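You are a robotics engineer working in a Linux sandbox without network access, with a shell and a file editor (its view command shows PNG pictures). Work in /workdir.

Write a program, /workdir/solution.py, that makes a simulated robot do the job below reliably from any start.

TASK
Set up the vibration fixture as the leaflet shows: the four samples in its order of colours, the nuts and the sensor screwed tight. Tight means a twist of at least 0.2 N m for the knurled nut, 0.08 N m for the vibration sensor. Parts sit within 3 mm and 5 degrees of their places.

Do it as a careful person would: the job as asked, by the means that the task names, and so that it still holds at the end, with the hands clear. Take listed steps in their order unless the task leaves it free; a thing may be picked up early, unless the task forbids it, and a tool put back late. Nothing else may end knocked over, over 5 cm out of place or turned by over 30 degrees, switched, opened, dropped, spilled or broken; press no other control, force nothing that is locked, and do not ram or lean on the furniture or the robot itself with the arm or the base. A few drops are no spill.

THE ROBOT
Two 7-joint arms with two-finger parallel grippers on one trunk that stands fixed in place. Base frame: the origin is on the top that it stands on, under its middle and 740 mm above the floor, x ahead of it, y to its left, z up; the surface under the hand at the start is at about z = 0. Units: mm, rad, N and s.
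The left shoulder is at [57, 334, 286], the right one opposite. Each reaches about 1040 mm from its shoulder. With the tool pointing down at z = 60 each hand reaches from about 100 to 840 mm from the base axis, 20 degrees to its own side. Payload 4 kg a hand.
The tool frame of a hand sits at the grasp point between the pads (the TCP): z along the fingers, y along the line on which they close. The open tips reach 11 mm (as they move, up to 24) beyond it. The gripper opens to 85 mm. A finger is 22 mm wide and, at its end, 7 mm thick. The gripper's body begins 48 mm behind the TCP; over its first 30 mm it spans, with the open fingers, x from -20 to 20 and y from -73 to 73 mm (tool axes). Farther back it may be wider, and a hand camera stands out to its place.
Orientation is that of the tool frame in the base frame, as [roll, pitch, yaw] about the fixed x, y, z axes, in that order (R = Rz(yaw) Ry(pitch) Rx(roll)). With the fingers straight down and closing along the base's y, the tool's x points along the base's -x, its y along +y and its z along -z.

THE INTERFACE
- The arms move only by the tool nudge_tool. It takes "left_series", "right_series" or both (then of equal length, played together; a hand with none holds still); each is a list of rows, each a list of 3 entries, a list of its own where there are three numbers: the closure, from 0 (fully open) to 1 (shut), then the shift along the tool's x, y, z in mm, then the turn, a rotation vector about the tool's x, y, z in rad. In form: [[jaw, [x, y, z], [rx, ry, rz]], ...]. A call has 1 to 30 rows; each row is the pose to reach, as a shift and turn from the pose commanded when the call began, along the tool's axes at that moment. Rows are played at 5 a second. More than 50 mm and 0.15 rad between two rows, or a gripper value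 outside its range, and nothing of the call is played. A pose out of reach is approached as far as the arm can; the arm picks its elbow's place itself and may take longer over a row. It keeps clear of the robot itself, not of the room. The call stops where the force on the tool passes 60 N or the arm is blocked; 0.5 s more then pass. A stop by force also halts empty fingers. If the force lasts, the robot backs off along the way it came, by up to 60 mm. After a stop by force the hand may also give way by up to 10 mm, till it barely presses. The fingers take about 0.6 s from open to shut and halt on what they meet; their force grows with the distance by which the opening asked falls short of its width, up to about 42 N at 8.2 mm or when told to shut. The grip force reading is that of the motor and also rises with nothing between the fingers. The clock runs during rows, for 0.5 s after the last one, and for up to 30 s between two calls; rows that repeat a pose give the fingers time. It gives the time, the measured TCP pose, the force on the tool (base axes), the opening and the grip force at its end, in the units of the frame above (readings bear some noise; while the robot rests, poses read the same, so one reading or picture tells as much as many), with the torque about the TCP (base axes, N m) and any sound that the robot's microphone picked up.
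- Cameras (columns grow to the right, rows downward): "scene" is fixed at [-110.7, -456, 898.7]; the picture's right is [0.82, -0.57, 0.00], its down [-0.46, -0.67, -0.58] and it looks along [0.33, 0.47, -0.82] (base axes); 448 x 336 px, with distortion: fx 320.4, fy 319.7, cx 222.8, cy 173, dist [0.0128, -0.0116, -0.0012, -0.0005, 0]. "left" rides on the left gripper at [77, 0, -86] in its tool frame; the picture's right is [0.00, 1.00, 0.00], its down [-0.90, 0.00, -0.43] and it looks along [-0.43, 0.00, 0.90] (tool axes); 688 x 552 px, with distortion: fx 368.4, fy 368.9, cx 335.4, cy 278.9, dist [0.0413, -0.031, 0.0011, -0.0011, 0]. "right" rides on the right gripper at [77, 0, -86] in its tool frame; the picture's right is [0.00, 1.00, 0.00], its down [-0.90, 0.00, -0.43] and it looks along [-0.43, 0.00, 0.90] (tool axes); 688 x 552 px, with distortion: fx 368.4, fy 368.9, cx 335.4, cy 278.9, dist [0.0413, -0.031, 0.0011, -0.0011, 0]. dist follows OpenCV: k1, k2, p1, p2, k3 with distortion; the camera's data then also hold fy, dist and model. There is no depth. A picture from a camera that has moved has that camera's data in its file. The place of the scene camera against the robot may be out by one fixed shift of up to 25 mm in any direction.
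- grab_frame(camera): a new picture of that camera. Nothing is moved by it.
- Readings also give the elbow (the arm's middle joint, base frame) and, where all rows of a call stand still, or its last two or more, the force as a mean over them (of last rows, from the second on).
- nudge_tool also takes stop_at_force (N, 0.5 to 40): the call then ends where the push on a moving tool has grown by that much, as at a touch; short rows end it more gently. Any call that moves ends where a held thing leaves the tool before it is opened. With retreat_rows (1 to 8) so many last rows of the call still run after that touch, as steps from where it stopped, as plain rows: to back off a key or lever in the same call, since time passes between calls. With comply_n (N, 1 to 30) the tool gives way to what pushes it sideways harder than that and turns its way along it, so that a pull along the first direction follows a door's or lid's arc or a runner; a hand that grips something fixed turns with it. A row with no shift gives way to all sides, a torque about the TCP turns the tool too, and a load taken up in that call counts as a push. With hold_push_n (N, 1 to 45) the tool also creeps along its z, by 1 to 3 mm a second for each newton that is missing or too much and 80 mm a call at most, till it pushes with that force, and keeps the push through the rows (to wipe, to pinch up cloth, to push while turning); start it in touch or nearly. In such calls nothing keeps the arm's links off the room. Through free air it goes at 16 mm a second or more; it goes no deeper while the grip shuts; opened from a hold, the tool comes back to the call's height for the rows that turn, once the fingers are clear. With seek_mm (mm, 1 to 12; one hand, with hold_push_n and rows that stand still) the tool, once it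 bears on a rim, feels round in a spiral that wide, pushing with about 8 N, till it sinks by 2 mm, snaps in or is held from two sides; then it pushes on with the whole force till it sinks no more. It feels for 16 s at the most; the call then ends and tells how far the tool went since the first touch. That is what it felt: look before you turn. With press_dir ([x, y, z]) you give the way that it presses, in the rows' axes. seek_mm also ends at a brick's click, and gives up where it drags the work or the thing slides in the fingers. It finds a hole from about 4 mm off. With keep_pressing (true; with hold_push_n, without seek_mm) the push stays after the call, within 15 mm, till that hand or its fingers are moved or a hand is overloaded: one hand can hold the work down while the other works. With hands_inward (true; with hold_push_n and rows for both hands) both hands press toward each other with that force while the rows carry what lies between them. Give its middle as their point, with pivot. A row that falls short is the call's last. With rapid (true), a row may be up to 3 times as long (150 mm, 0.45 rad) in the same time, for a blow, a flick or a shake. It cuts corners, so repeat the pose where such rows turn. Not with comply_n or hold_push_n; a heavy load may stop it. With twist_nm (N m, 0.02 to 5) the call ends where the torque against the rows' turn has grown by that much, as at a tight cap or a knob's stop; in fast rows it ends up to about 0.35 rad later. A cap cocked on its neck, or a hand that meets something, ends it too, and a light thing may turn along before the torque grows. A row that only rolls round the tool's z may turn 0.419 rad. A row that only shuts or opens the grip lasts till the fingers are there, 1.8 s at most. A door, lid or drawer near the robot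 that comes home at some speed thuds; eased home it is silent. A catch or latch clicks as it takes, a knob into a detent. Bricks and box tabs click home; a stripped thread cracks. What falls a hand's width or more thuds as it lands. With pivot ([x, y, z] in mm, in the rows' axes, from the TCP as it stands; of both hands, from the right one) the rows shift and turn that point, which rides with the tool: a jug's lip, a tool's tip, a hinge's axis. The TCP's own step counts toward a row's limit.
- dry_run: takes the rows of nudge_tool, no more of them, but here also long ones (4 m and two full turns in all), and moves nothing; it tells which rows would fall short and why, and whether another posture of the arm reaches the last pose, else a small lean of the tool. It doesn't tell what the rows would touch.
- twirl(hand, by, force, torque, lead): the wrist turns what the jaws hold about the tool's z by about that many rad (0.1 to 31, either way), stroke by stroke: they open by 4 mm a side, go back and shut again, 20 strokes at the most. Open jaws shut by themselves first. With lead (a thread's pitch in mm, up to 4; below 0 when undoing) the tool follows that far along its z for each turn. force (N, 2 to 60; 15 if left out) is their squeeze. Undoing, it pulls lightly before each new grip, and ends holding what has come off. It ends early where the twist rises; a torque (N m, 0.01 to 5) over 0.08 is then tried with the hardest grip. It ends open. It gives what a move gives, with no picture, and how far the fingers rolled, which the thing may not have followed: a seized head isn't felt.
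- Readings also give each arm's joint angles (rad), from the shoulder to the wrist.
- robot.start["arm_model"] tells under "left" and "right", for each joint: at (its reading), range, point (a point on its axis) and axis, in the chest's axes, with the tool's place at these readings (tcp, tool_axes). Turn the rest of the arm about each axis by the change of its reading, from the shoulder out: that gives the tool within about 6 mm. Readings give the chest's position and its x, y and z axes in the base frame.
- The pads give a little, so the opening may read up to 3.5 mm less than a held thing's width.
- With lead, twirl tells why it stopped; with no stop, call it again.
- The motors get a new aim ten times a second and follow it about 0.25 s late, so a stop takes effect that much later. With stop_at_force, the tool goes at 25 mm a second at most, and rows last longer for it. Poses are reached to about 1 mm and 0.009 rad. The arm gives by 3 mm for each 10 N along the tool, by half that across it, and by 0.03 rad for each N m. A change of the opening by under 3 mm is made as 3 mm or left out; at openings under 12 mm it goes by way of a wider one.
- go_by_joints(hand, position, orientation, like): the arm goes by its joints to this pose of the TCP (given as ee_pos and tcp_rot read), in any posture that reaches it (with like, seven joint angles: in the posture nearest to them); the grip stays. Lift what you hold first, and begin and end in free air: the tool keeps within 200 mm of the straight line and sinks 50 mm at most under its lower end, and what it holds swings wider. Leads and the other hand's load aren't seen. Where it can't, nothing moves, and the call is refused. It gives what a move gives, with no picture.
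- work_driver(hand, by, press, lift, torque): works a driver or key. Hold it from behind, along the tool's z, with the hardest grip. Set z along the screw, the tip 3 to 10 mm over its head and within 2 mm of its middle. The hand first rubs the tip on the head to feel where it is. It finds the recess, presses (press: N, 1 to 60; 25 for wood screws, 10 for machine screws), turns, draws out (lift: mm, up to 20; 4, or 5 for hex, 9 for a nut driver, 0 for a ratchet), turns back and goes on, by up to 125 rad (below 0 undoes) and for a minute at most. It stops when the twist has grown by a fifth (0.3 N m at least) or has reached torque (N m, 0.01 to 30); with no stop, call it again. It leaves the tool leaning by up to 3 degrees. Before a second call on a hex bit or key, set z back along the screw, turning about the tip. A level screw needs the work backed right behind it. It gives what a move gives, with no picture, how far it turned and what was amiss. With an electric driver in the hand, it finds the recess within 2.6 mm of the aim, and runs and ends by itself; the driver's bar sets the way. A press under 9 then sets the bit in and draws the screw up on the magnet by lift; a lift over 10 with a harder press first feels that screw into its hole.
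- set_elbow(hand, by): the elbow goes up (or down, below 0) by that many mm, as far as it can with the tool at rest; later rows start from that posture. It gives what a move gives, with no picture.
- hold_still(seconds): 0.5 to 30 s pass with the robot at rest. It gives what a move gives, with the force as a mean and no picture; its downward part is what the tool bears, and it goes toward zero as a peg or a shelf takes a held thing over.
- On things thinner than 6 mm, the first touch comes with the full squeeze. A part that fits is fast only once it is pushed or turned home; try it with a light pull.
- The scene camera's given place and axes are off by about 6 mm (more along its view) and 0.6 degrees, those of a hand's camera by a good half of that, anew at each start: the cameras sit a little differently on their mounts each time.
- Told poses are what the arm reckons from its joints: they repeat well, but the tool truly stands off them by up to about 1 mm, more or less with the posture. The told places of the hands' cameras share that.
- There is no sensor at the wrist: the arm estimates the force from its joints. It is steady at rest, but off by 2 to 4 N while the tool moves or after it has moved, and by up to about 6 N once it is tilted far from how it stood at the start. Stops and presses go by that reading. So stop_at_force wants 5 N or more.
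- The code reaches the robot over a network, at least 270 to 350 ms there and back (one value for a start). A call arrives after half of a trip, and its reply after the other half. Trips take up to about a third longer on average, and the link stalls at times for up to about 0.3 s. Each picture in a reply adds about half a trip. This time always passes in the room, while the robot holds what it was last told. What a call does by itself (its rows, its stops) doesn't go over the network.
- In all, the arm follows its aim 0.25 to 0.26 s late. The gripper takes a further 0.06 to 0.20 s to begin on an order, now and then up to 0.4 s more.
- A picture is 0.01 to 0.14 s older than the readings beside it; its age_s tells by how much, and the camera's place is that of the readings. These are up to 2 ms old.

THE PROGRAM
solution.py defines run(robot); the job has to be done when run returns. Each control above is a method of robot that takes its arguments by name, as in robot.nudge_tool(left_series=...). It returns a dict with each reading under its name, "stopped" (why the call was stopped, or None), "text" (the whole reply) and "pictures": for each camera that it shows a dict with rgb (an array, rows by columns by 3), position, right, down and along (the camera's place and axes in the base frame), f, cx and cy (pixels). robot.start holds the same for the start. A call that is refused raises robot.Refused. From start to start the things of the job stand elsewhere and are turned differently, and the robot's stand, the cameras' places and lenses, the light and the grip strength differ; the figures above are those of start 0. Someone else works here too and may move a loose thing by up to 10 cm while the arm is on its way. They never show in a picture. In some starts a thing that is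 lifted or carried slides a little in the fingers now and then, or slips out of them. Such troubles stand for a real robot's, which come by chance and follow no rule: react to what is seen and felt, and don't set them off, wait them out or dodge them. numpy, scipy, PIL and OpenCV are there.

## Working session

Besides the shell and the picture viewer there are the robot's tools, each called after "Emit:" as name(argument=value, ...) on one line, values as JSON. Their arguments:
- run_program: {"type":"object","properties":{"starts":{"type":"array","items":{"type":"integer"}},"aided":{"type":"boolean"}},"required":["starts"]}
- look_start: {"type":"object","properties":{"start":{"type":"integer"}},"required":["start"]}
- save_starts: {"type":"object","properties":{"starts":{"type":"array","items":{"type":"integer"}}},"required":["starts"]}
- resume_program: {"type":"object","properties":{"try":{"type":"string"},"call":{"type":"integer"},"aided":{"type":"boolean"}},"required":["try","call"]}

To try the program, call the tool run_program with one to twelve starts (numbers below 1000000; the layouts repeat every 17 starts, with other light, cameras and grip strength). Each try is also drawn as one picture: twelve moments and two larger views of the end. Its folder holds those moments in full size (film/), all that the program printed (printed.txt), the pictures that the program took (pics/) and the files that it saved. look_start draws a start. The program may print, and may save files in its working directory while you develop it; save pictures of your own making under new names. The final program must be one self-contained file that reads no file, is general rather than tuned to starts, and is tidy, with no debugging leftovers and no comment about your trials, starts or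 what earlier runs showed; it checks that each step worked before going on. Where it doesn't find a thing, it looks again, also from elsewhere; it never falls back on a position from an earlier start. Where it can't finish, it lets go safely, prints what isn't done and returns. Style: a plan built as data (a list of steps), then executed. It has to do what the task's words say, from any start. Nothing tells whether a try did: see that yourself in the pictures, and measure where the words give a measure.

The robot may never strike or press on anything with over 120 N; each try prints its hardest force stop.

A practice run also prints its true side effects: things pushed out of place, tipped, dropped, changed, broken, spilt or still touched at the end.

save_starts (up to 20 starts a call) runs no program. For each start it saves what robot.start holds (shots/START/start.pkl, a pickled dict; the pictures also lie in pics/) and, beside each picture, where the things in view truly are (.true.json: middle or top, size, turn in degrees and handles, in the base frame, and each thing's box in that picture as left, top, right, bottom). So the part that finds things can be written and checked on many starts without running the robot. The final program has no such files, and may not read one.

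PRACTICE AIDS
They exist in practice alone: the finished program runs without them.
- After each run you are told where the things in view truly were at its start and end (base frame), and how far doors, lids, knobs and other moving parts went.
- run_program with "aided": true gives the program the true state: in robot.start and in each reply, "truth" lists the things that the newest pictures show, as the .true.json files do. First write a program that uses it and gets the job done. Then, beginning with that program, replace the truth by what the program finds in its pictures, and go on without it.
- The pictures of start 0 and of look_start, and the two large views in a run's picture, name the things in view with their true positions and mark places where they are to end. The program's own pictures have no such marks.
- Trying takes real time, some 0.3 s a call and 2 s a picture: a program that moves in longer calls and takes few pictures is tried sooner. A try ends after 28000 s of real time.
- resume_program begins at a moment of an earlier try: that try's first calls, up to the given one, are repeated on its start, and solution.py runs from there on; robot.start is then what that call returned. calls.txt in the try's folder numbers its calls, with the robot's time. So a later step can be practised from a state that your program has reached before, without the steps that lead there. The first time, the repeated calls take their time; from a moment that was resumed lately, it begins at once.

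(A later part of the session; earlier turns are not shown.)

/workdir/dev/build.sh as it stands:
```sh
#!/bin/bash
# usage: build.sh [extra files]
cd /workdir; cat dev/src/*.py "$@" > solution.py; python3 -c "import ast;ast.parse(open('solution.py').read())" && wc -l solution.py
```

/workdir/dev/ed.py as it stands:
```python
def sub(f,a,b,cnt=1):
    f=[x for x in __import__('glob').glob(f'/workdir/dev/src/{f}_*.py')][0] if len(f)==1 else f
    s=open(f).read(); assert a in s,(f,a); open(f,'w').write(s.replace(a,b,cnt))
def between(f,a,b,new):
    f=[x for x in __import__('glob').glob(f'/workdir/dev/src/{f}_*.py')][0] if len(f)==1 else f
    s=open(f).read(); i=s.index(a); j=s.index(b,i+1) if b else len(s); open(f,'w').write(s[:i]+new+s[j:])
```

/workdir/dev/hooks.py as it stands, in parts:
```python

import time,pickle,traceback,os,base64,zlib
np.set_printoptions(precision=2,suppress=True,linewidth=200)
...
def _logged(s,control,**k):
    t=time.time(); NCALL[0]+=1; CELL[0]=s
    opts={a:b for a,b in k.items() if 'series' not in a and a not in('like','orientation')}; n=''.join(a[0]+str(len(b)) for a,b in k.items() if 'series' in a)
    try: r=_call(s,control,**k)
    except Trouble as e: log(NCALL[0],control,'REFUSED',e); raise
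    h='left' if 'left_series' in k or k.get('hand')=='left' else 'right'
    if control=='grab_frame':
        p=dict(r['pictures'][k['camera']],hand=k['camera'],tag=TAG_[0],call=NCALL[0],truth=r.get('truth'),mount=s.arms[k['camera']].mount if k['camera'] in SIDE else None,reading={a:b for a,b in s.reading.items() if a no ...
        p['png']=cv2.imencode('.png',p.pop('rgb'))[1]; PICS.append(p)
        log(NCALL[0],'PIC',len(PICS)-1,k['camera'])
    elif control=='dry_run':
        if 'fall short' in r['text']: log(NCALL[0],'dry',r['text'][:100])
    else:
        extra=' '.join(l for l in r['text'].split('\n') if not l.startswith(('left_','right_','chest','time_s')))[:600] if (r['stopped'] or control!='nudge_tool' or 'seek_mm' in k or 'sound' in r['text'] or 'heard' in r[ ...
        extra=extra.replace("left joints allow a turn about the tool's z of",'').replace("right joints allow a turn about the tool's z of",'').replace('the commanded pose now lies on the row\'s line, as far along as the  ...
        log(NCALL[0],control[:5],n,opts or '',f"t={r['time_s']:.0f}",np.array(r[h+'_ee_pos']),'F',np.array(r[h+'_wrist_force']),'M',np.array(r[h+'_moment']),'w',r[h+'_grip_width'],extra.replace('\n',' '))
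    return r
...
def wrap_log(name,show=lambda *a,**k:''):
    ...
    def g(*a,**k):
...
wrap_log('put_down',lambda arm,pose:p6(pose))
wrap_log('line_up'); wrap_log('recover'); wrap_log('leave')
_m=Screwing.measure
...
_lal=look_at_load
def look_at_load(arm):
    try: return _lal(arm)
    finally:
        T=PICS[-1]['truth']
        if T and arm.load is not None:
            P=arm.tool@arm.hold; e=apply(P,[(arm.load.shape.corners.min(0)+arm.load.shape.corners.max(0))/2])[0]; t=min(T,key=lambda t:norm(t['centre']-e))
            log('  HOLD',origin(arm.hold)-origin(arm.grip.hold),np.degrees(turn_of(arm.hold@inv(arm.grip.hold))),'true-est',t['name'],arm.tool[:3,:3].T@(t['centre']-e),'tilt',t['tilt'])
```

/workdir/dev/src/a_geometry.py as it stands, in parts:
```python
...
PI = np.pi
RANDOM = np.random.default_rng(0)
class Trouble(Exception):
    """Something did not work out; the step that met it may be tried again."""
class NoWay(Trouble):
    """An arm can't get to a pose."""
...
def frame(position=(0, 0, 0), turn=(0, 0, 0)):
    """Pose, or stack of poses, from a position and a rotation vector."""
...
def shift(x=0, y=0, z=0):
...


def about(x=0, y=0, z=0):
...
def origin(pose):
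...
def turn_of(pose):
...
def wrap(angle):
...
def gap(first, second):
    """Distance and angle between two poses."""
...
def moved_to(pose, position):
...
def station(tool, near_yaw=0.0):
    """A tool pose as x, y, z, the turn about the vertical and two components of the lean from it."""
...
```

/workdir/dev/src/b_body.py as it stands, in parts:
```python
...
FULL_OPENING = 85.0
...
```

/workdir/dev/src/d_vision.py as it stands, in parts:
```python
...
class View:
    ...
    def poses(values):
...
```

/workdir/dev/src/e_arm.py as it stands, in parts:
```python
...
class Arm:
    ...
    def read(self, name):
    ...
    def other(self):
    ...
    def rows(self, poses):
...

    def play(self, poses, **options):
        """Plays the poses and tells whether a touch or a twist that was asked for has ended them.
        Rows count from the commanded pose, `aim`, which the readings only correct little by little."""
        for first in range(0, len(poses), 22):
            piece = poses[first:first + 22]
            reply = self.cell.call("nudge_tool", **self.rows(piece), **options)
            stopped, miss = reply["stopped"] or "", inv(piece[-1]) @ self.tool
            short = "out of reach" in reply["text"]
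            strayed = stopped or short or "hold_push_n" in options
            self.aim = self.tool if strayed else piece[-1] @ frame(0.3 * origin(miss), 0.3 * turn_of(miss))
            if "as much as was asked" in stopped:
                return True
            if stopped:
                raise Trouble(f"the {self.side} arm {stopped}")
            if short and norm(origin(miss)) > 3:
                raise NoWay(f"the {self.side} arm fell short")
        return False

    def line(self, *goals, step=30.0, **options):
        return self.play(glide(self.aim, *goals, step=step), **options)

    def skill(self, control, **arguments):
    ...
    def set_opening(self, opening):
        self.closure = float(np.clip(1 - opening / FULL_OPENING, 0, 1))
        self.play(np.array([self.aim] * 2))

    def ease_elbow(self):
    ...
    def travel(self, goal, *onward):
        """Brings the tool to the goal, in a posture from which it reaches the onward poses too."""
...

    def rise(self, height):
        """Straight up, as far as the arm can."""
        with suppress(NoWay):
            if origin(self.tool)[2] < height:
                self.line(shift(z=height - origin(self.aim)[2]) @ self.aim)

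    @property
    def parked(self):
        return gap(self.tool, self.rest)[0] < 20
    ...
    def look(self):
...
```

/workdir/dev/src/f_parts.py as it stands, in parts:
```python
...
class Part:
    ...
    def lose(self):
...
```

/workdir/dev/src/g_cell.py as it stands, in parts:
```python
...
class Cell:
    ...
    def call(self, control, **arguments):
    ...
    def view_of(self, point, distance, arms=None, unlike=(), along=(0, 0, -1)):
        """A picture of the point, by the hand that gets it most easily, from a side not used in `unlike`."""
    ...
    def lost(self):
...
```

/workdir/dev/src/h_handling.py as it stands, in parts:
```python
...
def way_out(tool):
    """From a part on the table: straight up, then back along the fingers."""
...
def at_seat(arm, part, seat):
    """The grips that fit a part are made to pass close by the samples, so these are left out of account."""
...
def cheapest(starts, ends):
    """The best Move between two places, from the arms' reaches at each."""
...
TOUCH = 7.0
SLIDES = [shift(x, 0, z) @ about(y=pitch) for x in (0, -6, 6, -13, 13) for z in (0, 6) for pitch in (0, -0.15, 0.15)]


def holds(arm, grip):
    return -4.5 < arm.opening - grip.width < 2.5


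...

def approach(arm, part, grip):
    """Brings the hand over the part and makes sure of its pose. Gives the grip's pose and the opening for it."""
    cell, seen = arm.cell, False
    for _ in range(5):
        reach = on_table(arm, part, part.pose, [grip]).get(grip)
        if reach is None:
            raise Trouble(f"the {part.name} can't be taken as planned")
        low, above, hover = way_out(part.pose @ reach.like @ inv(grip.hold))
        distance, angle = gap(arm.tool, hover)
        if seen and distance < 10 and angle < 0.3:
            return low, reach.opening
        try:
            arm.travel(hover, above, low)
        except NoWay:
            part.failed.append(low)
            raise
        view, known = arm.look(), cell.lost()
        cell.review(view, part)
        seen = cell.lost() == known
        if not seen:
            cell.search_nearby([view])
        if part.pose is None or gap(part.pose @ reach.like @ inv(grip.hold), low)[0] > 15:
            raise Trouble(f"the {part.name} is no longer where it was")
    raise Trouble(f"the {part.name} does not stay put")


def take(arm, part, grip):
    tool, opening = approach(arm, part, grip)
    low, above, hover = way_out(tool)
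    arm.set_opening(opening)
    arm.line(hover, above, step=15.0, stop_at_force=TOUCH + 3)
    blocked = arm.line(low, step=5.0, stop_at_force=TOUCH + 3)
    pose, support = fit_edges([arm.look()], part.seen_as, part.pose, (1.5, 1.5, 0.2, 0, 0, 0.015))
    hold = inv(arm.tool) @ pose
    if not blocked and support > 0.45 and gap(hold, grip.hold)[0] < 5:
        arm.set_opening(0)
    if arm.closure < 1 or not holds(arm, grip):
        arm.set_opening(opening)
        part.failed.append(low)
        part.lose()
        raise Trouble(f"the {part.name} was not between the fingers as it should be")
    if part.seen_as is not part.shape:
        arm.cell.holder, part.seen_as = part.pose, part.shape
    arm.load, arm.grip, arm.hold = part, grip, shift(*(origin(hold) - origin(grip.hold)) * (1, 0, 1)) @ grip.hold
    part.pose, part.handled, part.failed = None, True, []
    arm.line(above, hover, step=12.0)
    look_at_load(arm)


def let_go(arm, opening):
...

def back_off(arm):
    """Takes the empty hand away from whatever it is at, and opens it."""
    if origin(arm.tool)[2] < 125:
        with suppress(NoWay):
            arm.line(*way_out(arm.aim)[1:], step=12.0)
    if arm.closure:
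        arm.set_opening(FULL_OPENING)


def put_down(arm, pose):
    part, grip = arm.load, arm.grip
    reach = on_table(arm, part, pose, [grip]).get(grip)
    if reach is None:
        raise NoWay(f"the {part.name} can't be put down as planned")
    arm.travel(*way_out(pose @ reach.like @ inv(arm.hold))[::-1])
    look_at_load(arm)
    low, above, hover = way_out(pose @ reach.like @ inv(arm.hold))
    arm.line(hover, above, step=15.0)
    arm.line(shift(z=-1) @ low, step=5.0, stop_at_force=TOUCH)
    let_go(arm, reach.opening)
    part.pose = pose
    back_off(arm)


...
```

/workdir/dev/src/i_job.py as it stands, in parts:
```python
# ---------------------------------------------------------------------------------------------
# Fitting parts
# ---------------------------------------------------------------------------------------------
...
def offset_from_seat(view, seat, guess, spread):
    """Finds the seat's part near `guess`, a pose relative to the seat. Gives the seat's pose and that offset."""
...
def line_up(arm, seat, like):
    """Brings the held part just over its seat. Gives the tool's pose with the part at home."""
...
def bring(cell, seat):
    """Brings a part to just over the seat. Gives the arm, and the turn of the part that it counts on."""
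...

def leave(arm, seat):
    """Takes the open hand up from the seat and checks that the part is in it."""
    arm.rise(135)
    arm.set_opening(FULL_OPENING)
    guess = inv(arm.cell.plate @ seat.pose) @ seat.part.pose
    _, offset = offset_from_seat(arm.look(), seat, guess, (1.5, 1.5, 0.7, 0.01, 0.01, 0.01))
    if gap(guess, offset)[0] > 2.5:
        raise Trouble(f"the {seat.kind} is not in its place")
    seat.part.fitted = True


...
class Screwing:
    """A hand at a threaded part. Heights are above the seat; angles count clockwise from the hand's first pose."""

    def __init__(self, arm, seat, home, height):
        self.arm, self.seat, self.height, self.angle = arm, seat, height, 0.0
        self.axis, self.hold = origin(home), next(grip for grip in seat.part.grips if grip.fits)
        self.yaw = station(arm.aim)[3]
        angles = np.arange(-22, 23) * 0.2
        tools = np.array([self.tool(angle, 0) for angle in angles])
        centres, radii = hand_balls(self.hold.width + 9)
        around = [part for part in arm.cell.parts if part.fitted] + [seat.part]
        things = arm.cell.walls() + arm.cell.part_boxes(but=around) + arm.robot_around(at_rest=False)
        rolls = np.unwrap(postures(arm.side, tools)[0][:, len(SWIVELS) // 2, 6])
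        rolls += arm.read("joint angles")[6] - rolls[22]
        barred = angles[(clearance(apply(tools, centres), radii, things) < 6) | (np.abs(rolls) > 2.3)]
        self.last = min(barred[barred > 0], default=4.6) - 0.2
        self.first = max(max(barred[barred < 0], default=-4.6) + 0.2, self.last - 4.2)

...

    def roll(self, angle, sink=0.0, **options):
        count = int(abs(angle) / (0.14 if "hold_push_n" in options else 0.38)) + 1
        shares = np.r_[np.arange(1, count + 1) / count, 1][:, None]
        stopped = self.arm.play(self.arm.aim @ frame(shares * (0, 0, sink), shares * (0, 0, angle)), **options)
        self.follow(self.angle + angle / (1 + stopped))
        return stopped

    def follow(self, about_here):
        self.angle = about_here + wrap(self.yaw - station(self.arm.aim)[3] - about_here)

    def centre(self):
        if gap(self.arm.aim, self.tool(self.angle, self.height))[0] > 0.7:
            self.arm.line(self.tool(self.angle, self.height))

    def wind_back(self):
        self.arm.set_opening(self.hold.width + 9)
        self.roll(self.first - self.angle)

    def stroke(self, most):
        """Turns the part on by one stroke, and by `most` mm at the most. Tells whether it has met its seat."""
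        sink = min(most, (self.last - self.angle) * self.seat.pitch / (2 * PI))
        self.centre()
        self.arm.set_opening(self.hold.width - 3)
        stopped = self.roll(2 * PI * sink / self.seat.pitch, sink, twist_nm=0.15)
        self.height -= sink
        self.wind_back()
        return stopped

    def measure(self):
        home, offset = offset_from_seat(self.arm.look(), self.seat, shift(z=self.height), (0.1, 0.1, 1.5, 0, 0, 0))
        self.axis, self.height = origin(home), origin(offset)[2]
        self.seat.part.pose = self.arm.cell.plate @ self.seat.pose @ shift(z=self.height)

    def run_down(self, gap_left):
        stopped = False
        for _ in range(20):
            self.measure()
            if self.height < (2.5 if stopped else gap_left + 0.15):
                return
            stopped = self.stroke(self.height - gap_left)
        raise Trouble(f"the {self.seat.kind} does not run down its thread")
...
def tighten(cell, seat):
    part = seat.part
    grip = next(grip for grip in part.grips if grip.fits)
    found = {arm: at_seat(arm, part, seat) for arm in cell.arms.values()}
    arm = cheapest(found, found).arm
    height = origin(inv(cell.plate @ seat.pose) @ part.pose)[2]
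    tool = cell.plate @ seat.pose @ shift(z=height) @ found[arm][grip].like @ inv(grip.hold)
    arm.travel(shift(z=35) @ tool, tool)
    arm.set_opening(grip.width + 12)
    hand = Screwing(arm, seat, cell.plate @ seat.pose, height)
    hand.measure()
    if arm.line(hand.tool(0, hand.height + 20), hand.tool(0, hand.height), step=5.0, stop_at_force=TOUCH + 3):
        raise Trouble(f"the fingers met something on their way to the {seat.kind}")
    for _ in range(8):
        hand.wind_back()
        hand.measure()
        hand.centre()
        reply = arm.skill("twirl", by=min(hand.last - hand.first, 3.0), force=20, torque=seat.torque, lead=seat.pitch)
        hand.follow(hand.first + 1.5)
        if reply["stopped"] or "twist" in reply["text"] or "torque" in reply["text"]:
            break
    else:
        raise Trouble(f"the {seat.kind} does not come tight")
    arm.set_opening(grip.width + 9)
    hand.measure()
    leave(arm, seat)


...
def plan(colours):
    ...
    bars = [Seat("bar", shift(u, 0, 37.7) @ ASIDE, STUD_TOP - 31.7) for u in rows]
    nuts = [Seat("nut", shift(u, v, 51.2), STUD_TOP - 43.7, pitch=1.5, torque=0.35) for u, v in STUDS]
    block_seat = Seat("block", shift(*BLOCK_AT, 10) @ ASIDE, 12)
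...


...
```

```bash
cd /workdir && python3 - <<'E'
exec(open('dev/ed.py').read())
between('e','    def play(self','    def line(self','''    def play(self, poses, **options):
        """Plays the poses and tells whether a touch or a twist that was asked for has ended them.
        Rows count from the commanded pose, `aim`. The readings tell it only roughly, and only in free air."""
        for first in range(0, len(poses), 22):
            piece = poses[first:first + 22]
            reply = self.cell.call("nudge_tool", **self.rows(piece), **options)
            stopped, miss = reply["stopped"] or "", inv(piece[-1]) @ self.tool
            short = "out of reach" in reply["text"]
            trust = 1.0 if stopped or short else 0.0 if options else 0.3 if norm(origin(miss)) < 1.3 else 1.0
            self.aim = piece[-1] @ frame(trust * origin(miss), trust * turn_of(miss))
            if "asked" in stopped:
                return True
            if stopped:
                raise Trouble(f"the {self.side} arm {stopped}")
            if short and norm(origin(miss)) > 3:
                raise NoWay(f"the {self.side} arm fell short")
        return False

''')
sub('e','''        self.play(np.array([self.aim] * 2))
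''','''        self.cell.call("nudge_tool", **self.rows(np.array([self.aim] * 2)))
''')
sub('e','''    def rise(self, height):
        """Straight up, as far as the arm can."""
        with suppress(NoWay):
            if origin(self.tool)[2] < height:
                self.line(shift(z=height - origin(self.aim)[2]) @ self.aim)
''','''    def rise(self, height):
        """Straight up, as far as the arm can; gently at first, in case the hand is caught."""
        with suppress(NoWay):
            if origin(self.tool)[2] < min(height, 125) and self.line(shift(z=14) @ self.aim, step=5.0, stop_at_force=15):
                raise Trouble(f"the {self.side} hand is caught")
            if origin(self.tool)[2] < height:
                self.line(shift(z=height - origin(self.aim)[2]) @ self.aim, step=20.0)
''')
between('h','SLIDES = ','def holds','''

''')
between('h','def look_at_load','def approach','''def look_at_load(arm):
    """Finds how the held part sits in the fingers now. Gives the view. One picture tells the distance poorly,
    so it is first asked only how far the part has slid down, and then where it is at that height."""
    if not holds(arm, arm.grip):
        raise Trouble(f"the {arm.load.name} does not sit in the fingers")
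    view = arm.look()
    axes, pose = about(z=station(view.tool)[3])[:3, :3], view.tool @ arm.hold
    fitted = partial(fit_edges, [view], arm.load.shape, axes=axes)
    slid, support = fitted(pose, (0.1, 0.5, 2.5, 0.004, 0.03, 0.008))
    for drop, pitch in itertools.product((4, 9), (0, -0.1, 0.1)) if support < 0.65 else ():
        guess = moved_to(frame(turn=pitch * axes[:, 1]) @ pose, origin(pose) - (0, 0, drop))
        slid, support = max((slid, support), fitted(guess, (0.1, 0.5, 2.5, 0.004, 0.05, 0.008)), key=lambda one: one[1])
    pose, support = fitted(slid if origin(slid)[2] < origin(pose)[2] - 1.8 else pose, (1.0, 0.5, 0.1, 0.004, 0.02, 0.008))
    if support < 0.45:
        raise Trouble(f"the {arm.load.name} can't be made out in the fingers")
    arm.hold = inv(view.tool) @ pose
    return view


''')
between('h','def back_off','def put_down','''def back_off(arm):
    """Takes the hand away from whatever it is at, and opens it."""
    if origin(arm.tool)[2] < 125:
        if arm.opening > FULL_OPENING * (1 - arm.closure) + 1.5:
            arm.set_opening(arm.opening + 6)
        _, above, hover = way_out(arm.aim)
        with suppress(NoWay):
            if arm.line(above, step=5.0, stop_at_force=15):
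                raise Trouble(f"the {arm.side} hand is caught")
            arm.line(hover, step=12.0)
    if arm.closure:
        arm.set_opening(FULL_OPENING)


''')
sub('h','''    arm.line(hover, above, step=15.0, stop_at_force=TOUCH + 3)
    blocked = arm.line(low, step=5.0, stop_at_force=TOUCH + 3)
''','''    blocked = arm.line(hover, above, low, step=5.0, stop_at_force=TOUCH + 3)
''')
sub('h','''    arm.line(shift(z=-1) @ low, step=5.0, stop_at_force=TOUCH)''','''    arm.line(shift(z=-2) @ low, step=5.0, stop_at_force=TOUCH)''')
between('i','def leave','# ------','''def leave(arm):
    """Takes the open hand up from a seat. Gives its view of it."""
    arm.rise(135)
    arm.set_opening(FULL_OPENING)
    return arm.look()


def confirm(cell, seat, views):
    """Makes sure that the part is in its seat, if need be by more looks. If it is not, it counts as lost."""
    part = seat.part
    guess = inv(cell.plate @ seat.pose) @ part.pose
    for index in range(3):
        if index == len(views):
            views.append(cell.view_of(origin(part.pose), 200, unlike=views))
        with suppress(Trouble):
            _, offset = offset_from_seat(views[index], seat, guess, (1.5, 1.5, 0.7, 0.01, 0.01, 0.01))
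            distance, angle = gap(guess, offset)
            if distance < 2.8 and angle < 0.08:
                part.fitted = True
                return
    part.lose()
    seat.part = None
    raise Trouble(f"the {seat.kind} is not in its place")


def put_in(cell, seat):
    if seat.part:
        return confirm(cell, seat, [])
    arm, like = bring(cell, seat)
    for attempt in range(6):
        home = line_up(arm, seat, like)
        aside = shift(*RANDOM.normal(0, 0.6 * (attempt > 1), 2))
        arm.line(shift(z=seat.depth - 3) @ aside @ home, shift(z=-2.5) @ home, step=3.0, stop_at_force=TOUCH)
        if origin(arm.tool)[2] - origin(home)[2] < 4:
            break
        arm.line(shift(z=seat.depth + 8) @ home, step=5.0, stop_at_force=15)
    else:
        raise Trouble(f"the {seat.kind} does not go home")
    seat.part = arm.load
    let_go(arm, arm.grip.width + 5)
    seat.part.pose = cell.plate @ seat.pose @ like
    confirm(cell, seat, [leave(arm)])


''')
between('i','    def roll(self','# ---------------------------------------------------------------------------------------------\n# The job','''    def roll(self, angle, sink=0.0, **options):
        count = int(abs(angle) / 0.38) + 1
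        shares = np.r_[np.arange(1, count + 1) / count, 1][:, None]
        stopped = self.arm.play(self.arm.aim @ frame(shares * (0, 0, sink), shares * (0, 0, angle)), **options)
        self.follow(self.angle + angle / (1 + stopped))
        return stopped

    def follow(self, about_here):
        self.angle = about_here + wrap(self.yaw - station(self.arm.aim)[3] - about_here)

    def measure(self):
        home, offset = offset_from_seat(self.arm.look(), self.seat, shift(z=self.height), (0.1, 0.1, 1.5, 0, 0, 0))
        self.axis, self.height = origin(home), origin(offset)[2]
        self.seat.part.pose = self.arm.cell.plate @ self.seat.pose @ shift(z=self.height)

    def wind_back(self):
        """Opens, turns back, and sets the hand by the part as the camera shows it now."""
        self.arm.set_opening(self.hold.width + 9)
        self.roll(self.first - self.angle)
        self.measure()
        if gap(self.arm.aim, self.tool(self.angle, self.height))[0] > 0.7:
            self.arm.line(self.tool(self.angle, self.height))

    def run_down(self, gap_left):
        stopped = False
        for _ in range(20):
            self.wind_back()
            if self.height < (2.5 if stopped else gap_left + 0.2):
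                return
            sink = min(self.height - gap_left, (self.last - self.angle) * self.seat.pitch / (2 * PI))
            self.arm.set_opening(self.hold.width - 3)
            stopped = self.roll(2 * PI * sink / self.seat.pitch, sink, twist_nm=0.5)
            self.height -= sink
        raise Trouble(f"the {self.seat.kind} does not run down its thread")

    def twirl(self):
        reply = self.arm.skill("twirl", by=min(self.last - self.first, 3.0), force=20, torque=self.seat.torque,
                               lead=self.seat.pitch)
        self.follow(self.first + 1.5)
        return reply["stopped"] or "twist" in reply["text"] or "torque" in reply["text"]


def start_thread(cell, seat):
    arm, like = bring(cell, seat)
    for _ in range(4):
        home = line_up(arm, seat, like)
        arm.line(shift(z=seat.depth - 5) @ home, step=1.5, stop_at_force=TOUCH)
        hand = Screwing(arm, seat, arm.load, home @ arm.hold, seat.depth)
        hand.roll(hand.last, hold_push_n=TOUCH)
        hand.height = origin(arm.tool)[2] - origin(home)[2]
        if hand.height < seat.depth - 1.8 or arm.line(shift(z=10) @ arm.aim, step=1.5, stop_at_force=TOUCH + 3):
            seat.part = arm.load
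            let_go(arm, arm.grip.width + 9)
            return hand
        hand.roll(-hand.angle)
    raise Trouble(f"the {seat.kind} does not take its thread")


def reach_for(cell, seat):
    """Brings an open hand round the part that is on this thread."""
    part = seat.part
    found = {arm: at_seat(arm, part, seat) for arm in cell.arms.values()}
    _, arm, grip, _ = cheapest(found, found)
    if arm is None:
        raise NoWay(f"no hand can get at the {seat.kind}")
    height = origin(inv(cell.plate @ seat.pose) @ part.pose)[2]
    tool = cell.plate @ seat.pose @ shift(z=height) @ found[arm][grip].like @ inv(grip.hold)
    arm.travel(shift(z=35) @ tool, tool)
    arm.set_opening(grip.width + 12)
    hand = Screwing(arm, seat, part, cell.plate @ seat.pose, height)
    hand.measure()
    if arm.line(hand.tool(0, hand.height + 20), hand.tool(0, hand.height), step=5.0, stop_at_force=TOUCH + 3):
        raise Trouble(f"the fingers met something on their way to the {seat.kind}")
    return hand


def screw_on(cell, seat):
    """Starts the part on its thread and runs it down to just short of its seat."""
    hand = reach_for(cell, seat) if seat.part else start_thread(cell, seat)
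    hand.run_down(0.6)
    seat.part.fitted = True
    leave(hand.arm)


def tighten(cell, seat):
    hand = reach_for(cell, seat)
    for _ in range(8):
        hand.wind_back()
        if hand.twirl():
            break
    else:
        raise Trouble(f"the {seat.kind} does not come tight")
    hand.wind_back()
    hand.twirl()
    hand.wind_back()
    leave(hand.arm)


''')
sub('i','def __init__(self, arm, seat, home, height):','def __init__(self, arm, seat, part, home, height):')
sub('i','next(grip for grip in seat.part.grips if grip.fits)\n        self.yaw','next(grip for grip in part.grips if grip.fits)\n        self.yaw')
sub('i','around = [part for part in arm.cell.parts if part.fitted] + [seat.part]','around = [other for other in arm.cell.parts if other.fitted] + [part]')
sub('i','pitch=1.5','pitch=1.35')
sub('dev/hooks.py',"wrap_log('leave')","wrap_log('leave'); wrap_log('confirm')")
sub('dev/hooks.py',"""extra=extra.replace("left joints allow""","""extra=re.sub(r"(left|right) joints allow a turn about the tool's z of: \\[[^]]*\\]",'',extra).replace("left joints allow""")
sub('dev/hooks.py',"import time,","import re,time,")
E
dev/build.sh dev/hooks.py dev/x_steps.py; sed -n '/^class Screwing/,/def roll/p' dev/src/i_job.py; grep -n "SLIDES\|between_fingers" dev/src/*.py
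```

```text
2024 solution.py
class Screwing:
    """A hand at a threaded part. Heights are above the seat; angles count clockwise from the hand's first pose."""

    def __init__(self, arm, seat, part, home, height):
        self.arm, self.seat, self.height, self.angle = arm, seat, height, 0.0
        self.axis, self.hold = origin(home), next(grip for grip in part.grips if grip.fits)
        self.yaw = station(arm.aim)[3]
        angles = np.arange(-22, 23) * 0.2
        tools = np.array([self.tool(angle, 0) for angle in angles])
        centres, radii = hand_balls(self.hold.width + 9)
        around = [other for other in arm.cell.parts if other.fitted] + [part]
        things = arm.cell.walls() + arm.cell.part_boxes(but=around) + arm.robot_around(at_rest=False)
        rolls = np.unwrap(postures(arm.side, tools)[0][:, len(SWIVELS) // 2, 6])
        rolls += arm.read("joint angles")[6] - rolls[22]
        barred = angles[(clearance(apply(tools, centres), radii, things) < 6) | (np.abs(rolls) > 2.3)]
        self.last = min(barred[barred > 0], default=4.6) - 0.2
        self.first = max(max(barred[barred < 0], default=-4.6) + 0.2, self.last - 4.2)

    def tool(self, angle, height):
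        above = height + origin(inv(self.hold.hold))[2]
        return shift(*self.axis) @ shift(z=above) @ pointing_down(self.yaw - angle)

    def roll(self, angle, sink=0.0, **options):
```

Emit:
run_program(starts=[0,4,7,12], aided=true)

```text
start 0: the program ran to its end; ended at 1864 s after 872 calls; force stops 0; side effects: none; picture: runs/013_start0/film.png
truly, at the start (base frame, mm): vee saddle middle [334.0, 217.0, 10.0], turned -11.0 degrees; clamp bar middle [255.0, 345.0, 6.0], turned -175.0 degrees; vee saddle middle [341.0, 291.0, 10.0], turned -179.0 degrees; clamp bar middle [261.0, 453.0, 6.0], turned 21.0 degrees; red mated pair middle [502.0, -163.0, 13.0], turned -161.0 degrees; blue mated pair middle [392.0, -77.0, 13.0], turned -78.0 degrees; white mated pair middle [378.0, -377.0, 13.0], turned 162.0 degrees; green mated pair middle [212.0, -388.0, 13.0], turned -180.0 degrees; sensor block middle [367.0, -256.0, 14.0], turned 75.0 degrees; lot tag middle [294.0, -258.0, 31.0], turned -103.0 degrees; knurled nut middle [434.0, 33.0, 8.0], turned 129.0 degrees; knurled nut middle [166.0, -154.0, 8.0], turned 117.0 degrees; knurled nut middle [154.0, 19.0, 8.0], turned -65.0 degrees; knurled nut middle [259.0, -116.0, 8.0], turned 171.0 degrees; vibration sensor middle [394.0, -151.0, 9.0], turned 163.0 degrees; leaflet middle [583.0, 151.0, 133.0], turned -92.0 degrees
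truly, at the end (base frame, mm): vee saddle middle [332.0, 51.0, 28.0], turned -90.0 degrees; clamp bar middle [267.0, 50.0, 55.0], turned -90.0 degrees; vee saddle middle [268.0, 51.0, 28.0], turned -90.0 degrees; clamp bar middle [331.0, 51.0, 55.0], turned 90.0 degrees; red mated pair middle [298.0, 114.0, 40.0], turned -90.0 degrees; blue mated pair middle [299.0, 72.0, 40.0], turned 90.0 degrees; white mated pair middle [299.0, 30.0, 40.0], turned -90.0 degrees; green mated pair middle [300.0, -12.0, 40.0], turned -90.0 degrees; sensor block middle [214.0, 95.0, 32.0], turned 91.0 degrees; lot tag middle [211.0, 1.0, 41.0], turned -90.0 degrees; knurled nut middle [332.0, -46.0, 69.0], turned 111.0 degrees; knurled nut middle [268.0, -46.0, 69.0], turned -72.0 degrees; vibration sensor middle [214.0, 95.0, 55.0], turned -179.0 degrees; tag holder middle [295.0, -258.0, 12.0], turned -103.0 degrees; leaflet middle [583.0, 151.0, 133.0], turned -92.0 degrees
red sample: the right arm stopped in row 5 (right hand): the held thing left the tool; the commanded pose is n
blue sample: the right arm stopped in row 6 (right hand): the held thing left the tool; the commanded pose is 
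sensor: the sensor is no longer where it was
sensor: the right arm fell short
sensor: the sensor is no longer where it was

start 4: the program ran to its end; ended at 826 s after 504 calls; force stops 0; side effects: none; picture: runs/013_start4/film.png
truly, at the start (base frame, mm): vee saddle middle [417.0, 59.0, 10.0], turned 79.0 degrees; clamp bar middle [250.0, 352.0, 6.0], turned 7.0 degrees; vee saddle middle [297.0, 284.0, 10.0], turned 0.0 degrees; clamp bar middle [209.0, 484.0, 6.0], turned -43.0 degrees; red mated pair middle [552.0, -300.0, 13.0], turned -30.0 degrees; blue mated pair middle [23.0, -165.0, 13.0], turned 162.0 degrees; white mated pair middle [449.0, -182.0, 13.0], turned 11.0 degrees; green mated pair middle [258.0, -208.0, 13.0], turned 90.0 degrees; sensor block middle [194.0, -291.0, 14.0], turned -64.0 degrees; lot tag middle [367.0, -281.0, 31.0], turned -61.0 degrees; knurled nut middle [124.0, -105.0, 8.0], turned 58.0 degrees; knurled nut middle [253.0, -290.0, 8.0], turned -53.0 degrees; knurled nut middle [330.0, -374.0, 8.0], turned -165.0 degrees; knurled nut middle [154.0, -11.0, 8.0], turned -4.0 degrees; vibration sensor middle [322.0, -93.0, 9.0], turned 75.0 degrees; leaflet middle [578.0, 182.0, 133.0], turned -88.0 degrees
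truly, at the end (base frame, mm): vee saddle middle [332.0, 51.0, 28.0], turned 90.0 degrees; clamp bar middle [333.0, 50.0, 56.0], turned 90.0 degrees; vee saddle middle [268.0, 51.0, 28.0], turned 90.0 degrees; clamp bar middle [268.0, 49.0, 56.0], turned 90.0 degrees; red mated pair middle [301.0, 114.0, 41.0], turned 90.0 degrees; blue mated pair middle [301.0, 72.0, 41.0], turned -90.0 degrees; green mated pair middle [301.0, -12.0, 41.0], turned 90.0 degrees; sensor block middle [194.0, -291.0, 14.0], turned -64.0 degrees; lot tag middle [367.0, -281.0, 31.0], turned -61.0 degrees; knurled nut middle [211.0, -160.0, 8.0], turned 57.0 degrees; knurled nut middle [330.0, -374.0, 8.0], turned -165.0 degrees; knurled nut middle [154.0, -11.0, 8.0], turned -4.0 degrees; vibration sensor middle [322.0, -93.0, 9.0], turned 75.0 degrees; tag holder middle [367.0, -281.0, 12.0], turned -61.0 degrees
saddle: the left arm stopped in row 6 (left hand): the held thing left the tool; the commanded pose is now the
white sample: the white sample can't be made out in the fingers
bar: the bar was not between the fingers as it should be
nut: the nut does not stay put
nut: the nut does not stay put
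nut: the left hand finds no way up
nut: go_by_joints was refused: it found no way there; nothing moved
nut: go_by_joints was refused: it found no way there; nothing moved
nut: go_by_joints was refused: it found no way there; nothing moved
FAIL 8 nut Trouble('go_by_joints was refused: it found no way there; nothing moved')

start 7: the program ran to its end; ended at 377 s after 168 calls; force stops 0; side effects: wv saddle1 is still touched; picture: runs/013_start7/film.png
truly, at the start (base frame, mm): vee saddle middle [234.0, 208.0, 10.0], turned -163.0 degrees; clamp bar middle [327.0, 333.0, 6.0], turned 0.0 degrees; vee saddle middle [321.0, 293.0, 10.0], turned 0.0 degrees; clamp bar middle [286.0, 486.0, 6.0], turned -161.0 degrees; red mated pair middle [252.0, -180.0, 13.0], turned -11.0 degrees; blue mated pair middle [214.0, -314.0, 13.0], turned 142.0 degrees; white mated pair middle [280.0, -435.0, 13.0], turned 97.0 degrees; green mated pair middle [355.0, -170.0, 13.0], turned -75.0 degrees; sensor block middle [428.0, 115.0, 14.0], turned 58.0 degrees; lot tag middle [337.0, -297.0, 31.0], turned -63.0 degrees; knurled nut middle [404.0, -31.0, 8.0], turned 132.0 degrees; knurled nut middle [116.0, -60.0, 8.0], turned -40.0 degrees; knurled nut middle [-7.0, -259.0, 8.0], turned -30.0 degrees; knurled nut middle [401.0, -87.0, 8.0], turned 100.0 degrees; vibration sensor middle [406.0, -334.0, 9.0], turned 137.0 degrees; leaflet middle [574.0, 142.0, 133.0], turned -88.0 degrees
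truly, at the end (base frame, mm): vee saddle middle [332.0, 49.0, 28.0], turned 90.0 degrees; clamp bar middle [327.0, 333.0, 6.0], turned 0.0 degrees; vee saddle middle [518.0, -209.0, 80.0], turned 32.0 degrees; clamp bar middle [286.0, 486.0, 6.0], turned -161.0 degrees; red mated pair middle [252.0, -180.0, 13.0], turned -11.0 degrees; blue mated pair middle [214.0, -314.0, 13.0], turned 142.0 degrees; white mated pair middle [280.0, -435.0, 13.0], turned 97.0 degrees; green mated pair middle [355.0, -170.0, 13.0], turned -75.0 degrees; sensor block middle [428.0, 115.0, 14.0], turned 58.0 degrees; lot tag middle [337.0, -297.0, 31.0], turned -63.0 degrees; knurled nut middle [404.0, -31.0, 8.0], turned 132.0 degrees; knurled nut middle [116.0, -60.0, 8.0], turned -40.0 degrees; knurled nut middle [-7.0, -259.0, 8.0], turned -30.0 degrees; knurled nut middle [401.0, -87.0, 8.0], turned 100.0 degrees; vibration sensor middle [406.0, -334.0, 9.0], turned 137.0 degrees; tag holder middle [337.0, -297.0, 12.0], turned -63.0 degrees
saddle: the saddle is no longer where it was
saddle: the saddle has slid in the fingers
FAIL 1 saddle Trouble("the saddle can't be made out in the fingers")

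start 12: the program ran to its end; ended at 400 s after 201 calls; force stops 0; side effects: wv white is still touched; picture: runs/013_start12/film.png
truly, at the start (base frame, mm): vee saddle middle [340.0, 263.0, 10.0], turned 13.0 degrees; clamp bar middle [269.0, 337.0, 6.0], turned 0.0 degrees; vee saddle middle [317.0, 508.0, 10.0], turned -17.0 degrees; clamp bar middle [336.0, 400.0, 6.0], turned -1.0 degrees; red mated pair middle [539.0, -157.0, 13.0], turned 72.0 degrees; blue mated pair middle [88.0, 60.0, 13.0], turned -3.0 degrees; white mated pair middle [414.0, -66.0, 13.0], turned 168.0 degrees; green mated pair middle [275.0, -244.0, 13.0], turned -9.0 degrees; sensor block middle [316.0, -135.0, 14.0], turned -149.0 degrees; lot tag middle [416.0, -322.0, 31.0], turned -84.0 degrees; knurled nut middle [164.0, -207.0, 8.0], turned -37.0 degrees; knurled nut middle [137.0, 20.0, 8.0], turned 25.0 degrees; knurled nut middle [216.0, -213.0, 8.0], turned -104.0 degrees; knurled nut middle [341.0, -290.0, 8.0], turned 14.0 degrees; vibration sensor middle [203.0, -374.0, 9.0], turned 153.0 degrees; leaflet middle [582.0, 202.0, 133.0], turned -87.0 degrees
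truly, at the end (base frame, mm): vee saddle middle [332.0, 51.0, 28.0], turned 90.0 degrees; clamp bar middle [269.0, 337.0, 6.0], turned 0.0 degrees; vee saddle middle [268.0, 51.0, 28.0], turned -90.0 degrees; clamp bar middle [336.0, 400.0, 6.0], turned -1.0 degrees; red mated pair middle [301.0, 114.0, 41.0], turned 90.0 degrees; blue mated pair middle [301.0, 72.0, 41.0], turned -90.0 degrees; white mated pair middle [450.0, -121.0, 78.0], turned 150.0 degrees; green mated pair middle [275.0, -244.0, 13.0], turned -9.0 degrees; sensor block middle [316.0, -135.0, 14.0], turned -149.0 degrees; lot tag middle [416.0, -322.0, 31.0], turned -84.0 degrees; knurled nut middle [164.0, -207.0, 8.0], turned -37.0 degrees; knurled nut middle [137.0, 20.0, 8.0], turned 25.0 degrees; knurled nut middle [216.0, -213.0, 8.0], turned -104.0 degrees; knurled nut middle [341.0, -290.0, 8.0], turned 14.0 degrees; vibration sensor middle [203.0, -374.0, 9.0], turned 153.0 degrees; tag holder middle [416.0, -322.0, 12.0], turned -84.0 degrees
red sample: the red sample is no longer where it was
white sample: the white sample can't be made out in the fingers
FAIL 4 white sample Trouble("the white sample can't be made out in the fingers")
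```

```bash
cd /workdir; L=runs/013_start0/log.txt; grep -n "=== STEP" $L | awk '{printf "%s %s %s %s | ",$1,$2,$5,$6}'; echo; awk '/=== STEP 8/,/=== STEP 9/' $L | grep -v "PIC\|fit " | sed -n '12,70p' | cut -c1-170; grep -h "HEIGHT" $L | awk '{printf "%s>%s ",$(NF-5),$(NF-3)}'
```

```text
89:[ 215] 0 saddle | 133:[ 259] 1 saddle | 181:[ 295] 2 red | 252:[ 341] 3 blue | 350:[ 417] 4 white | 397:[ 449] 5 green | 440:[ 487] 6 bar | 482:[ 521] 7 bar | 523:[ 554] 8 nut | 640:[ 710] 9 nut | 753:[ 868] 10 nut | 865:[ 1022] 11 nut | 980:[ 1163] 12 nut | 1023:[ 1264] 13 nut | 1067:[ 1370] 14 nut | 1109:[ 1472] 15 nut | 1152:[ 1601] 16 block | 1194:[ 1633] 17 sensor | 1337:[ 1813] 18 sensor | 1402:[ 1903] 19 tag | 
[  574]   HOLD [ 1.54 -0.44  0.68] [0.01 0.17 0.  ] true-est knurled nut [-0.17  1.09  0.15] tilt 1
[  576] 338 nudge l2  t=650 [330.  146.9 103.6] F [-0.3  1.   1.3] M [-0.18 -0.07  0.09] w 25.6 
[  577]   HOLD [ 1.06 -0.5   0.69] [0.03 0.27 0.  ] true-est knurled nut [ 0.47  0.5  -0.09] tilt 0
[  578] 340 nudge l1  t=651 [331.2 146.1 103.7] F [-0.5  1.4  0.9] M [-0.27 -0.02 -0.02] w 25.6 
[  579]   HOLD [ 0.96 -0.57  0.7 ] [0.05 0.37 0.  ] true-est knurled nut [-0.13  0.15  0.  ] tilt 0
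[  580] 342 nudge l1  t=653 [331.4 146.7 102.5] F [-0.8  0.1  0.6] M [-0.09 -0.17 -0.02] w 25.6 
[  582] 343 nudge l6 {'stop_at_force': 7.0} t=655 [331.3 146.8  97.4] F [-0.3  0.1  0.4] M [-0.03 -0.21  0.  ] w 25.6  stopped in row 6 (left hand): the force on the tool
[  587] 344 nudge l7 {'hold_push_n': 7.0} t=659 [332.9 146.5  97. ] F [2.2 1.8 8.8] M [-0.33 -0.26  0.09] w 25.6 
[  589] 345 nudge l2  t=662 [332.9 146.5  97. ] F [-0.6  0.5  1.4] M [-0.21 -0.2   0.08] w 34.6 
[  590] 346 nudge l2  t=663 [332.9 146.5  97. ] F [-0.6  0.5  1.5] M [-0.2  -0.19  0.08] w 34.6 
[  593] 347 nudge l13  t=667 [331.  147.3  94.1] F [-0.3  2.3 -0.1] M [-0.52 -0.15  0.1 ] w 34.6 
[  594]   HEIGHT 7.29 -> 6.85 range -2.2 2.0
[  595] 349 nudge l1  t=668 [333.1 145.3  96.7] F [-0.8  2.1 -0.6] M [-0.56 -0.18 -0.06] w 34.6 
[  596] 350 nudge l2  t=670 [332.1 145.9  96.4] F [-2.  -0.5  0.9] M [-0.36 -0.16  0.04] w 25.6 
[  602] 351 nudge l13 {'twist_nm': 0.5} t=674 [331.6 146.   95.8] F [-6.3  1.   0.6] M [ 0.01  0.07 -0.07] w 25.2 
[  604] 352 nudge l2  t=676 [331.7 146.   95.9] F [0.6 1.  0.5] M [-0.19 -0.19 -0.06] w 34.6 
[  607] 353 nudge l13  t=680 [332.7 145.6  95.5] F [0.1 0.4 0.9] M [-0.16 -0.04  0.08] w 34.6 
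[  608]   HEIGHT 5.94 -> 6.00 range -2.2 2.0
[  610] 355 nudge l2  t=682 [332.1 145.8  95.6] F [-3.  -0.3  1.2] M [-0.05 -0.1   0.06] w 25.2 
[  617] 356 nudge l13 {'twist_nm': 0.5} t=687 [332.2 146.3  95.1] F [-2.9  2.4  1.5] M [-0.13 -0.03  0.06] w 25.2 
[  618] 357 nudge l2  t=688 [333.1 145.6  95. ] F [-0.2  0.9  0.4] M [-0.25 -0.07 -0.02] w 34.6 
[  621] 358 nudge l13  t=692 [332.6 145.9  95.3] F [ 0.   1.7 -1.1] M [-0.29 -0.03  0.16] w 34.6 
[  622]   HEIGHT 5.10 -> 5.14 range -2.2 2.0
[  623] 360 nudge l2  t=694 [332.2 145.8  95.2] F [-2.9  3.5 -0.1] M [-0.23 -0.18  0.08] w 25.2 
[  629] 361 nudge l13 {'twist_nm': 0.5} t=698 [332.  146.1  94.5] F [-6.8  0.9  2.1] M [-0.14  0.11 -0.09] w 25.2 
[  631] 362 nudge l2  t=700 [332.1 146.2  94.5] F [0.3 0.6 0.2] M [-0.03  0.11 -0.04] w 34.6 
[  634] 363 nudge l13  t=704 [332.6 145.2  93.8] F [0.8 2.  1.1] M [-0.32  0.06  0.09] w 34.6 
[  635]   HEIGHT 4.24 -> 4.33 range -2.2 2.0
[  637] 365 nudge l2  t=707 [332.2 145.9  94. ] F [-2.3  2.4  1.4] M [-0.09  0.01 -0.01] w 25.2 
[  643] 366 nudge l13 {'twist_nm': 0.5} t=711 [332.1 146.3  93.4] F [-3.6  2.9  0.9] M [-0.21  0.3  -0.09] w 25.2 
[  645] 367 nudge l2  t=713 [332.1 146.4  93.5] F [0.6 0.6 1.3] M [-0.23  0.08 -0.16] w 34.6 
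[  648] 368 nudge l13  t=717 [332.7 146.3  92.3] F [-0.3 -0.3  0.6] M [ 0.09 -0.19 -0.02] w 34.6 
[  649]   HEIGHT 3.43 -> 3.49 range -2.2 2.0
[  651] 370 nudge l2  t=720 [332.2 146.3  92.6] F [-3.3  1.3  2.8] M [ 0.08 -0.22 -0.05] w 25.2 
[  657] 371 nudge l13 {'twist_nm': 0.5} t=724 [331.6 146.   91.7] F [-5.   0.6  1. ] M [-0.13 -0.05  0.03] w 25.2 
[  659] 372 nudge l2  t=726 [331.6 146.   91.7] F [0.1 1.2 1.2] M [-0.2  -0.09 -0.03] w 34.6 
[  662] 373 nudge l13  t=730 [332.9 145.4  92.2] F [0.3 0.4 1.5] M [-0.11 -0.13  0.01] w 34.6 
[  663]   HEIGHT 2.58 -> 2.69 range -2.2 2.0
[  665] 375 nudge l2  t=733 [332.2 146.   92.3] F [-1.4 -1.   1.3] M [-0.19 -0.08  0.  ] w 25.2 
[  672] 376 nudge l13 {'twist_nm': 0.5} t=737 [331.8 145.9  91.2] F [-7.4  0.2  1.6] M [ 0.04 -0.04 -0.01] w 25.2 
[  676] 377 nudge l2  t=739 [332.  145.9  91.2] F [-0.4  0.2  0.7] M [ 0.03 -0.12  0.02] w 34.6 
[  678] 378 nudge l13  t=743 [332.9 145.5  91.5] F [1.1 0.6 0.6] M [-0.17  0.07  0.06] w 34.6 
[  679]   HEIGHT 1.78 -> 1.89 range -2.2 2.0
[  680] 380 nudge l1  t=745 [333.2 146.6  91.3] F [1.1 1.1 0.5] M [-0.21  0.03  0.05] w 34.6 
[  682] 381 nudge l2  t=747 [332.  146.6  91.1] F [0.3 1.4 0.9] M [-0.27  0.02 -0.03] w 25.2 
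[  689] 382 nudge l13 {'twist_nm': 0.5} t=751 [331.2 146.   90.1] F [-5.9 -0.3  0.7] M [0.09 0.23 0.05] w 25.2 
[  692] 383 nudge l2  t=753 [331.3 146.   90.1] F [0.7 0.4 1.1] M [0.07 0.03 0.11] w 34.6 
[  695] 384 nudge l13  t=758 [332.9 146.7  90.5] F [-0.4  0.5  1.1] M [-0.15 -0.12 -0.05] w 34.6 
[  696]   HEIGHT 0.99 -> 1.03 range -2.2 2.0
[  697] 386 nudge l2  t=760 [331.9 146.8  90.7] F [-2.3  2.2  1.8] M [-0.1  -0.14 -0.1 ] w 25.2 
[  702] 387 nudge l7 {'twist_nm': 0.5} t=762 [332.6 145.5  89.7] F [-3.9 -1.7 -0.2] M [-0.22 -0.2  -0.05] w 25.2 
[  704] 388 nudge l2  t=764 [332.9 146.8  89.7] F [-0.5  0.5  0.3] M [-0.24 -0.32 -0.01] w 34.6 
[  705] 389 nudge l7  t=766 [332.6 146.2  89.7] F [0.8 0.3 0.1] M [-0.03 -0.06  0.08] w 34.6 
[  706]   HEIGHT 0.60 -> 0.66 range -2.2 2.0
[  706] > leave 
[  707] 391 nudge l3 {'stop_at_force': 15} t=768 [332.8 146.5 104.4] F [0.3 0.9 0.5] M [-0.12 -0.07 -0.09] w 34.6 
[  708] 392 nudge l2  t=769 [333.2 146.6 136. ] F [-0.8  0.5  0.9] M [-0.18 -0.19 -0.07] w 34.6 
[  709] 393 nudge l2  t=771 [333.2 146.7 135.5] F [-0.8  0.4  0.4] M [-0.16 -0.18 -0.06] w 85.0 
[  710] === STEP 9 nut call 394
7.29>6.85 5.94>6.00 5.10>5.14 4.24>4.33 3.43>3.49 2.58>2.69 1.78>1.89 0.99>1.03 0.60>0.66 5.52>6.69 5.79>5.89 4.99>5.17 4.27>4.30 3.39>3.55 2.64>2.64 1.73>1.83 0.93>0.95 0.60>0.59 7.41>6.72 5.81>5.92 5.02>5.09 4.18>4.27 3.37>3.42 2.51>2.62 1.71>1.77 0.87>0.95 0.60>0.61 6.65>6.66 5.75>5.86 4.96>5.13 4.23>4.23 3.33>3.43 2.53>2.53 1.62>1.73 0.83>0.88 0.60>0.68 0.66>0.93 0.93>0.73 0.73>0.19 0.19>-0.39 -0.39>-0.43 0.59>0.41 0.41>0.53 0.53>-0.00 -0.00>-0.12 -0.12>-0.20 0.61>0.59 0.59>0.67 0.67>0.12 0.12>-0.40 -0.40>-0.44 0.68>0.51 0.51>0.79 0.79>0.19 0.19>-0.21 -0.21>-0.16 3.28>2.03 1.37>1.30 0.64>0.87 0.60>0.33 0.33>0.40 0.40>0.65 0.65>0.21 0.21>-0.16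 -0.16>-0.57 -0.57>-0.57 -0.57>-0.57 
```

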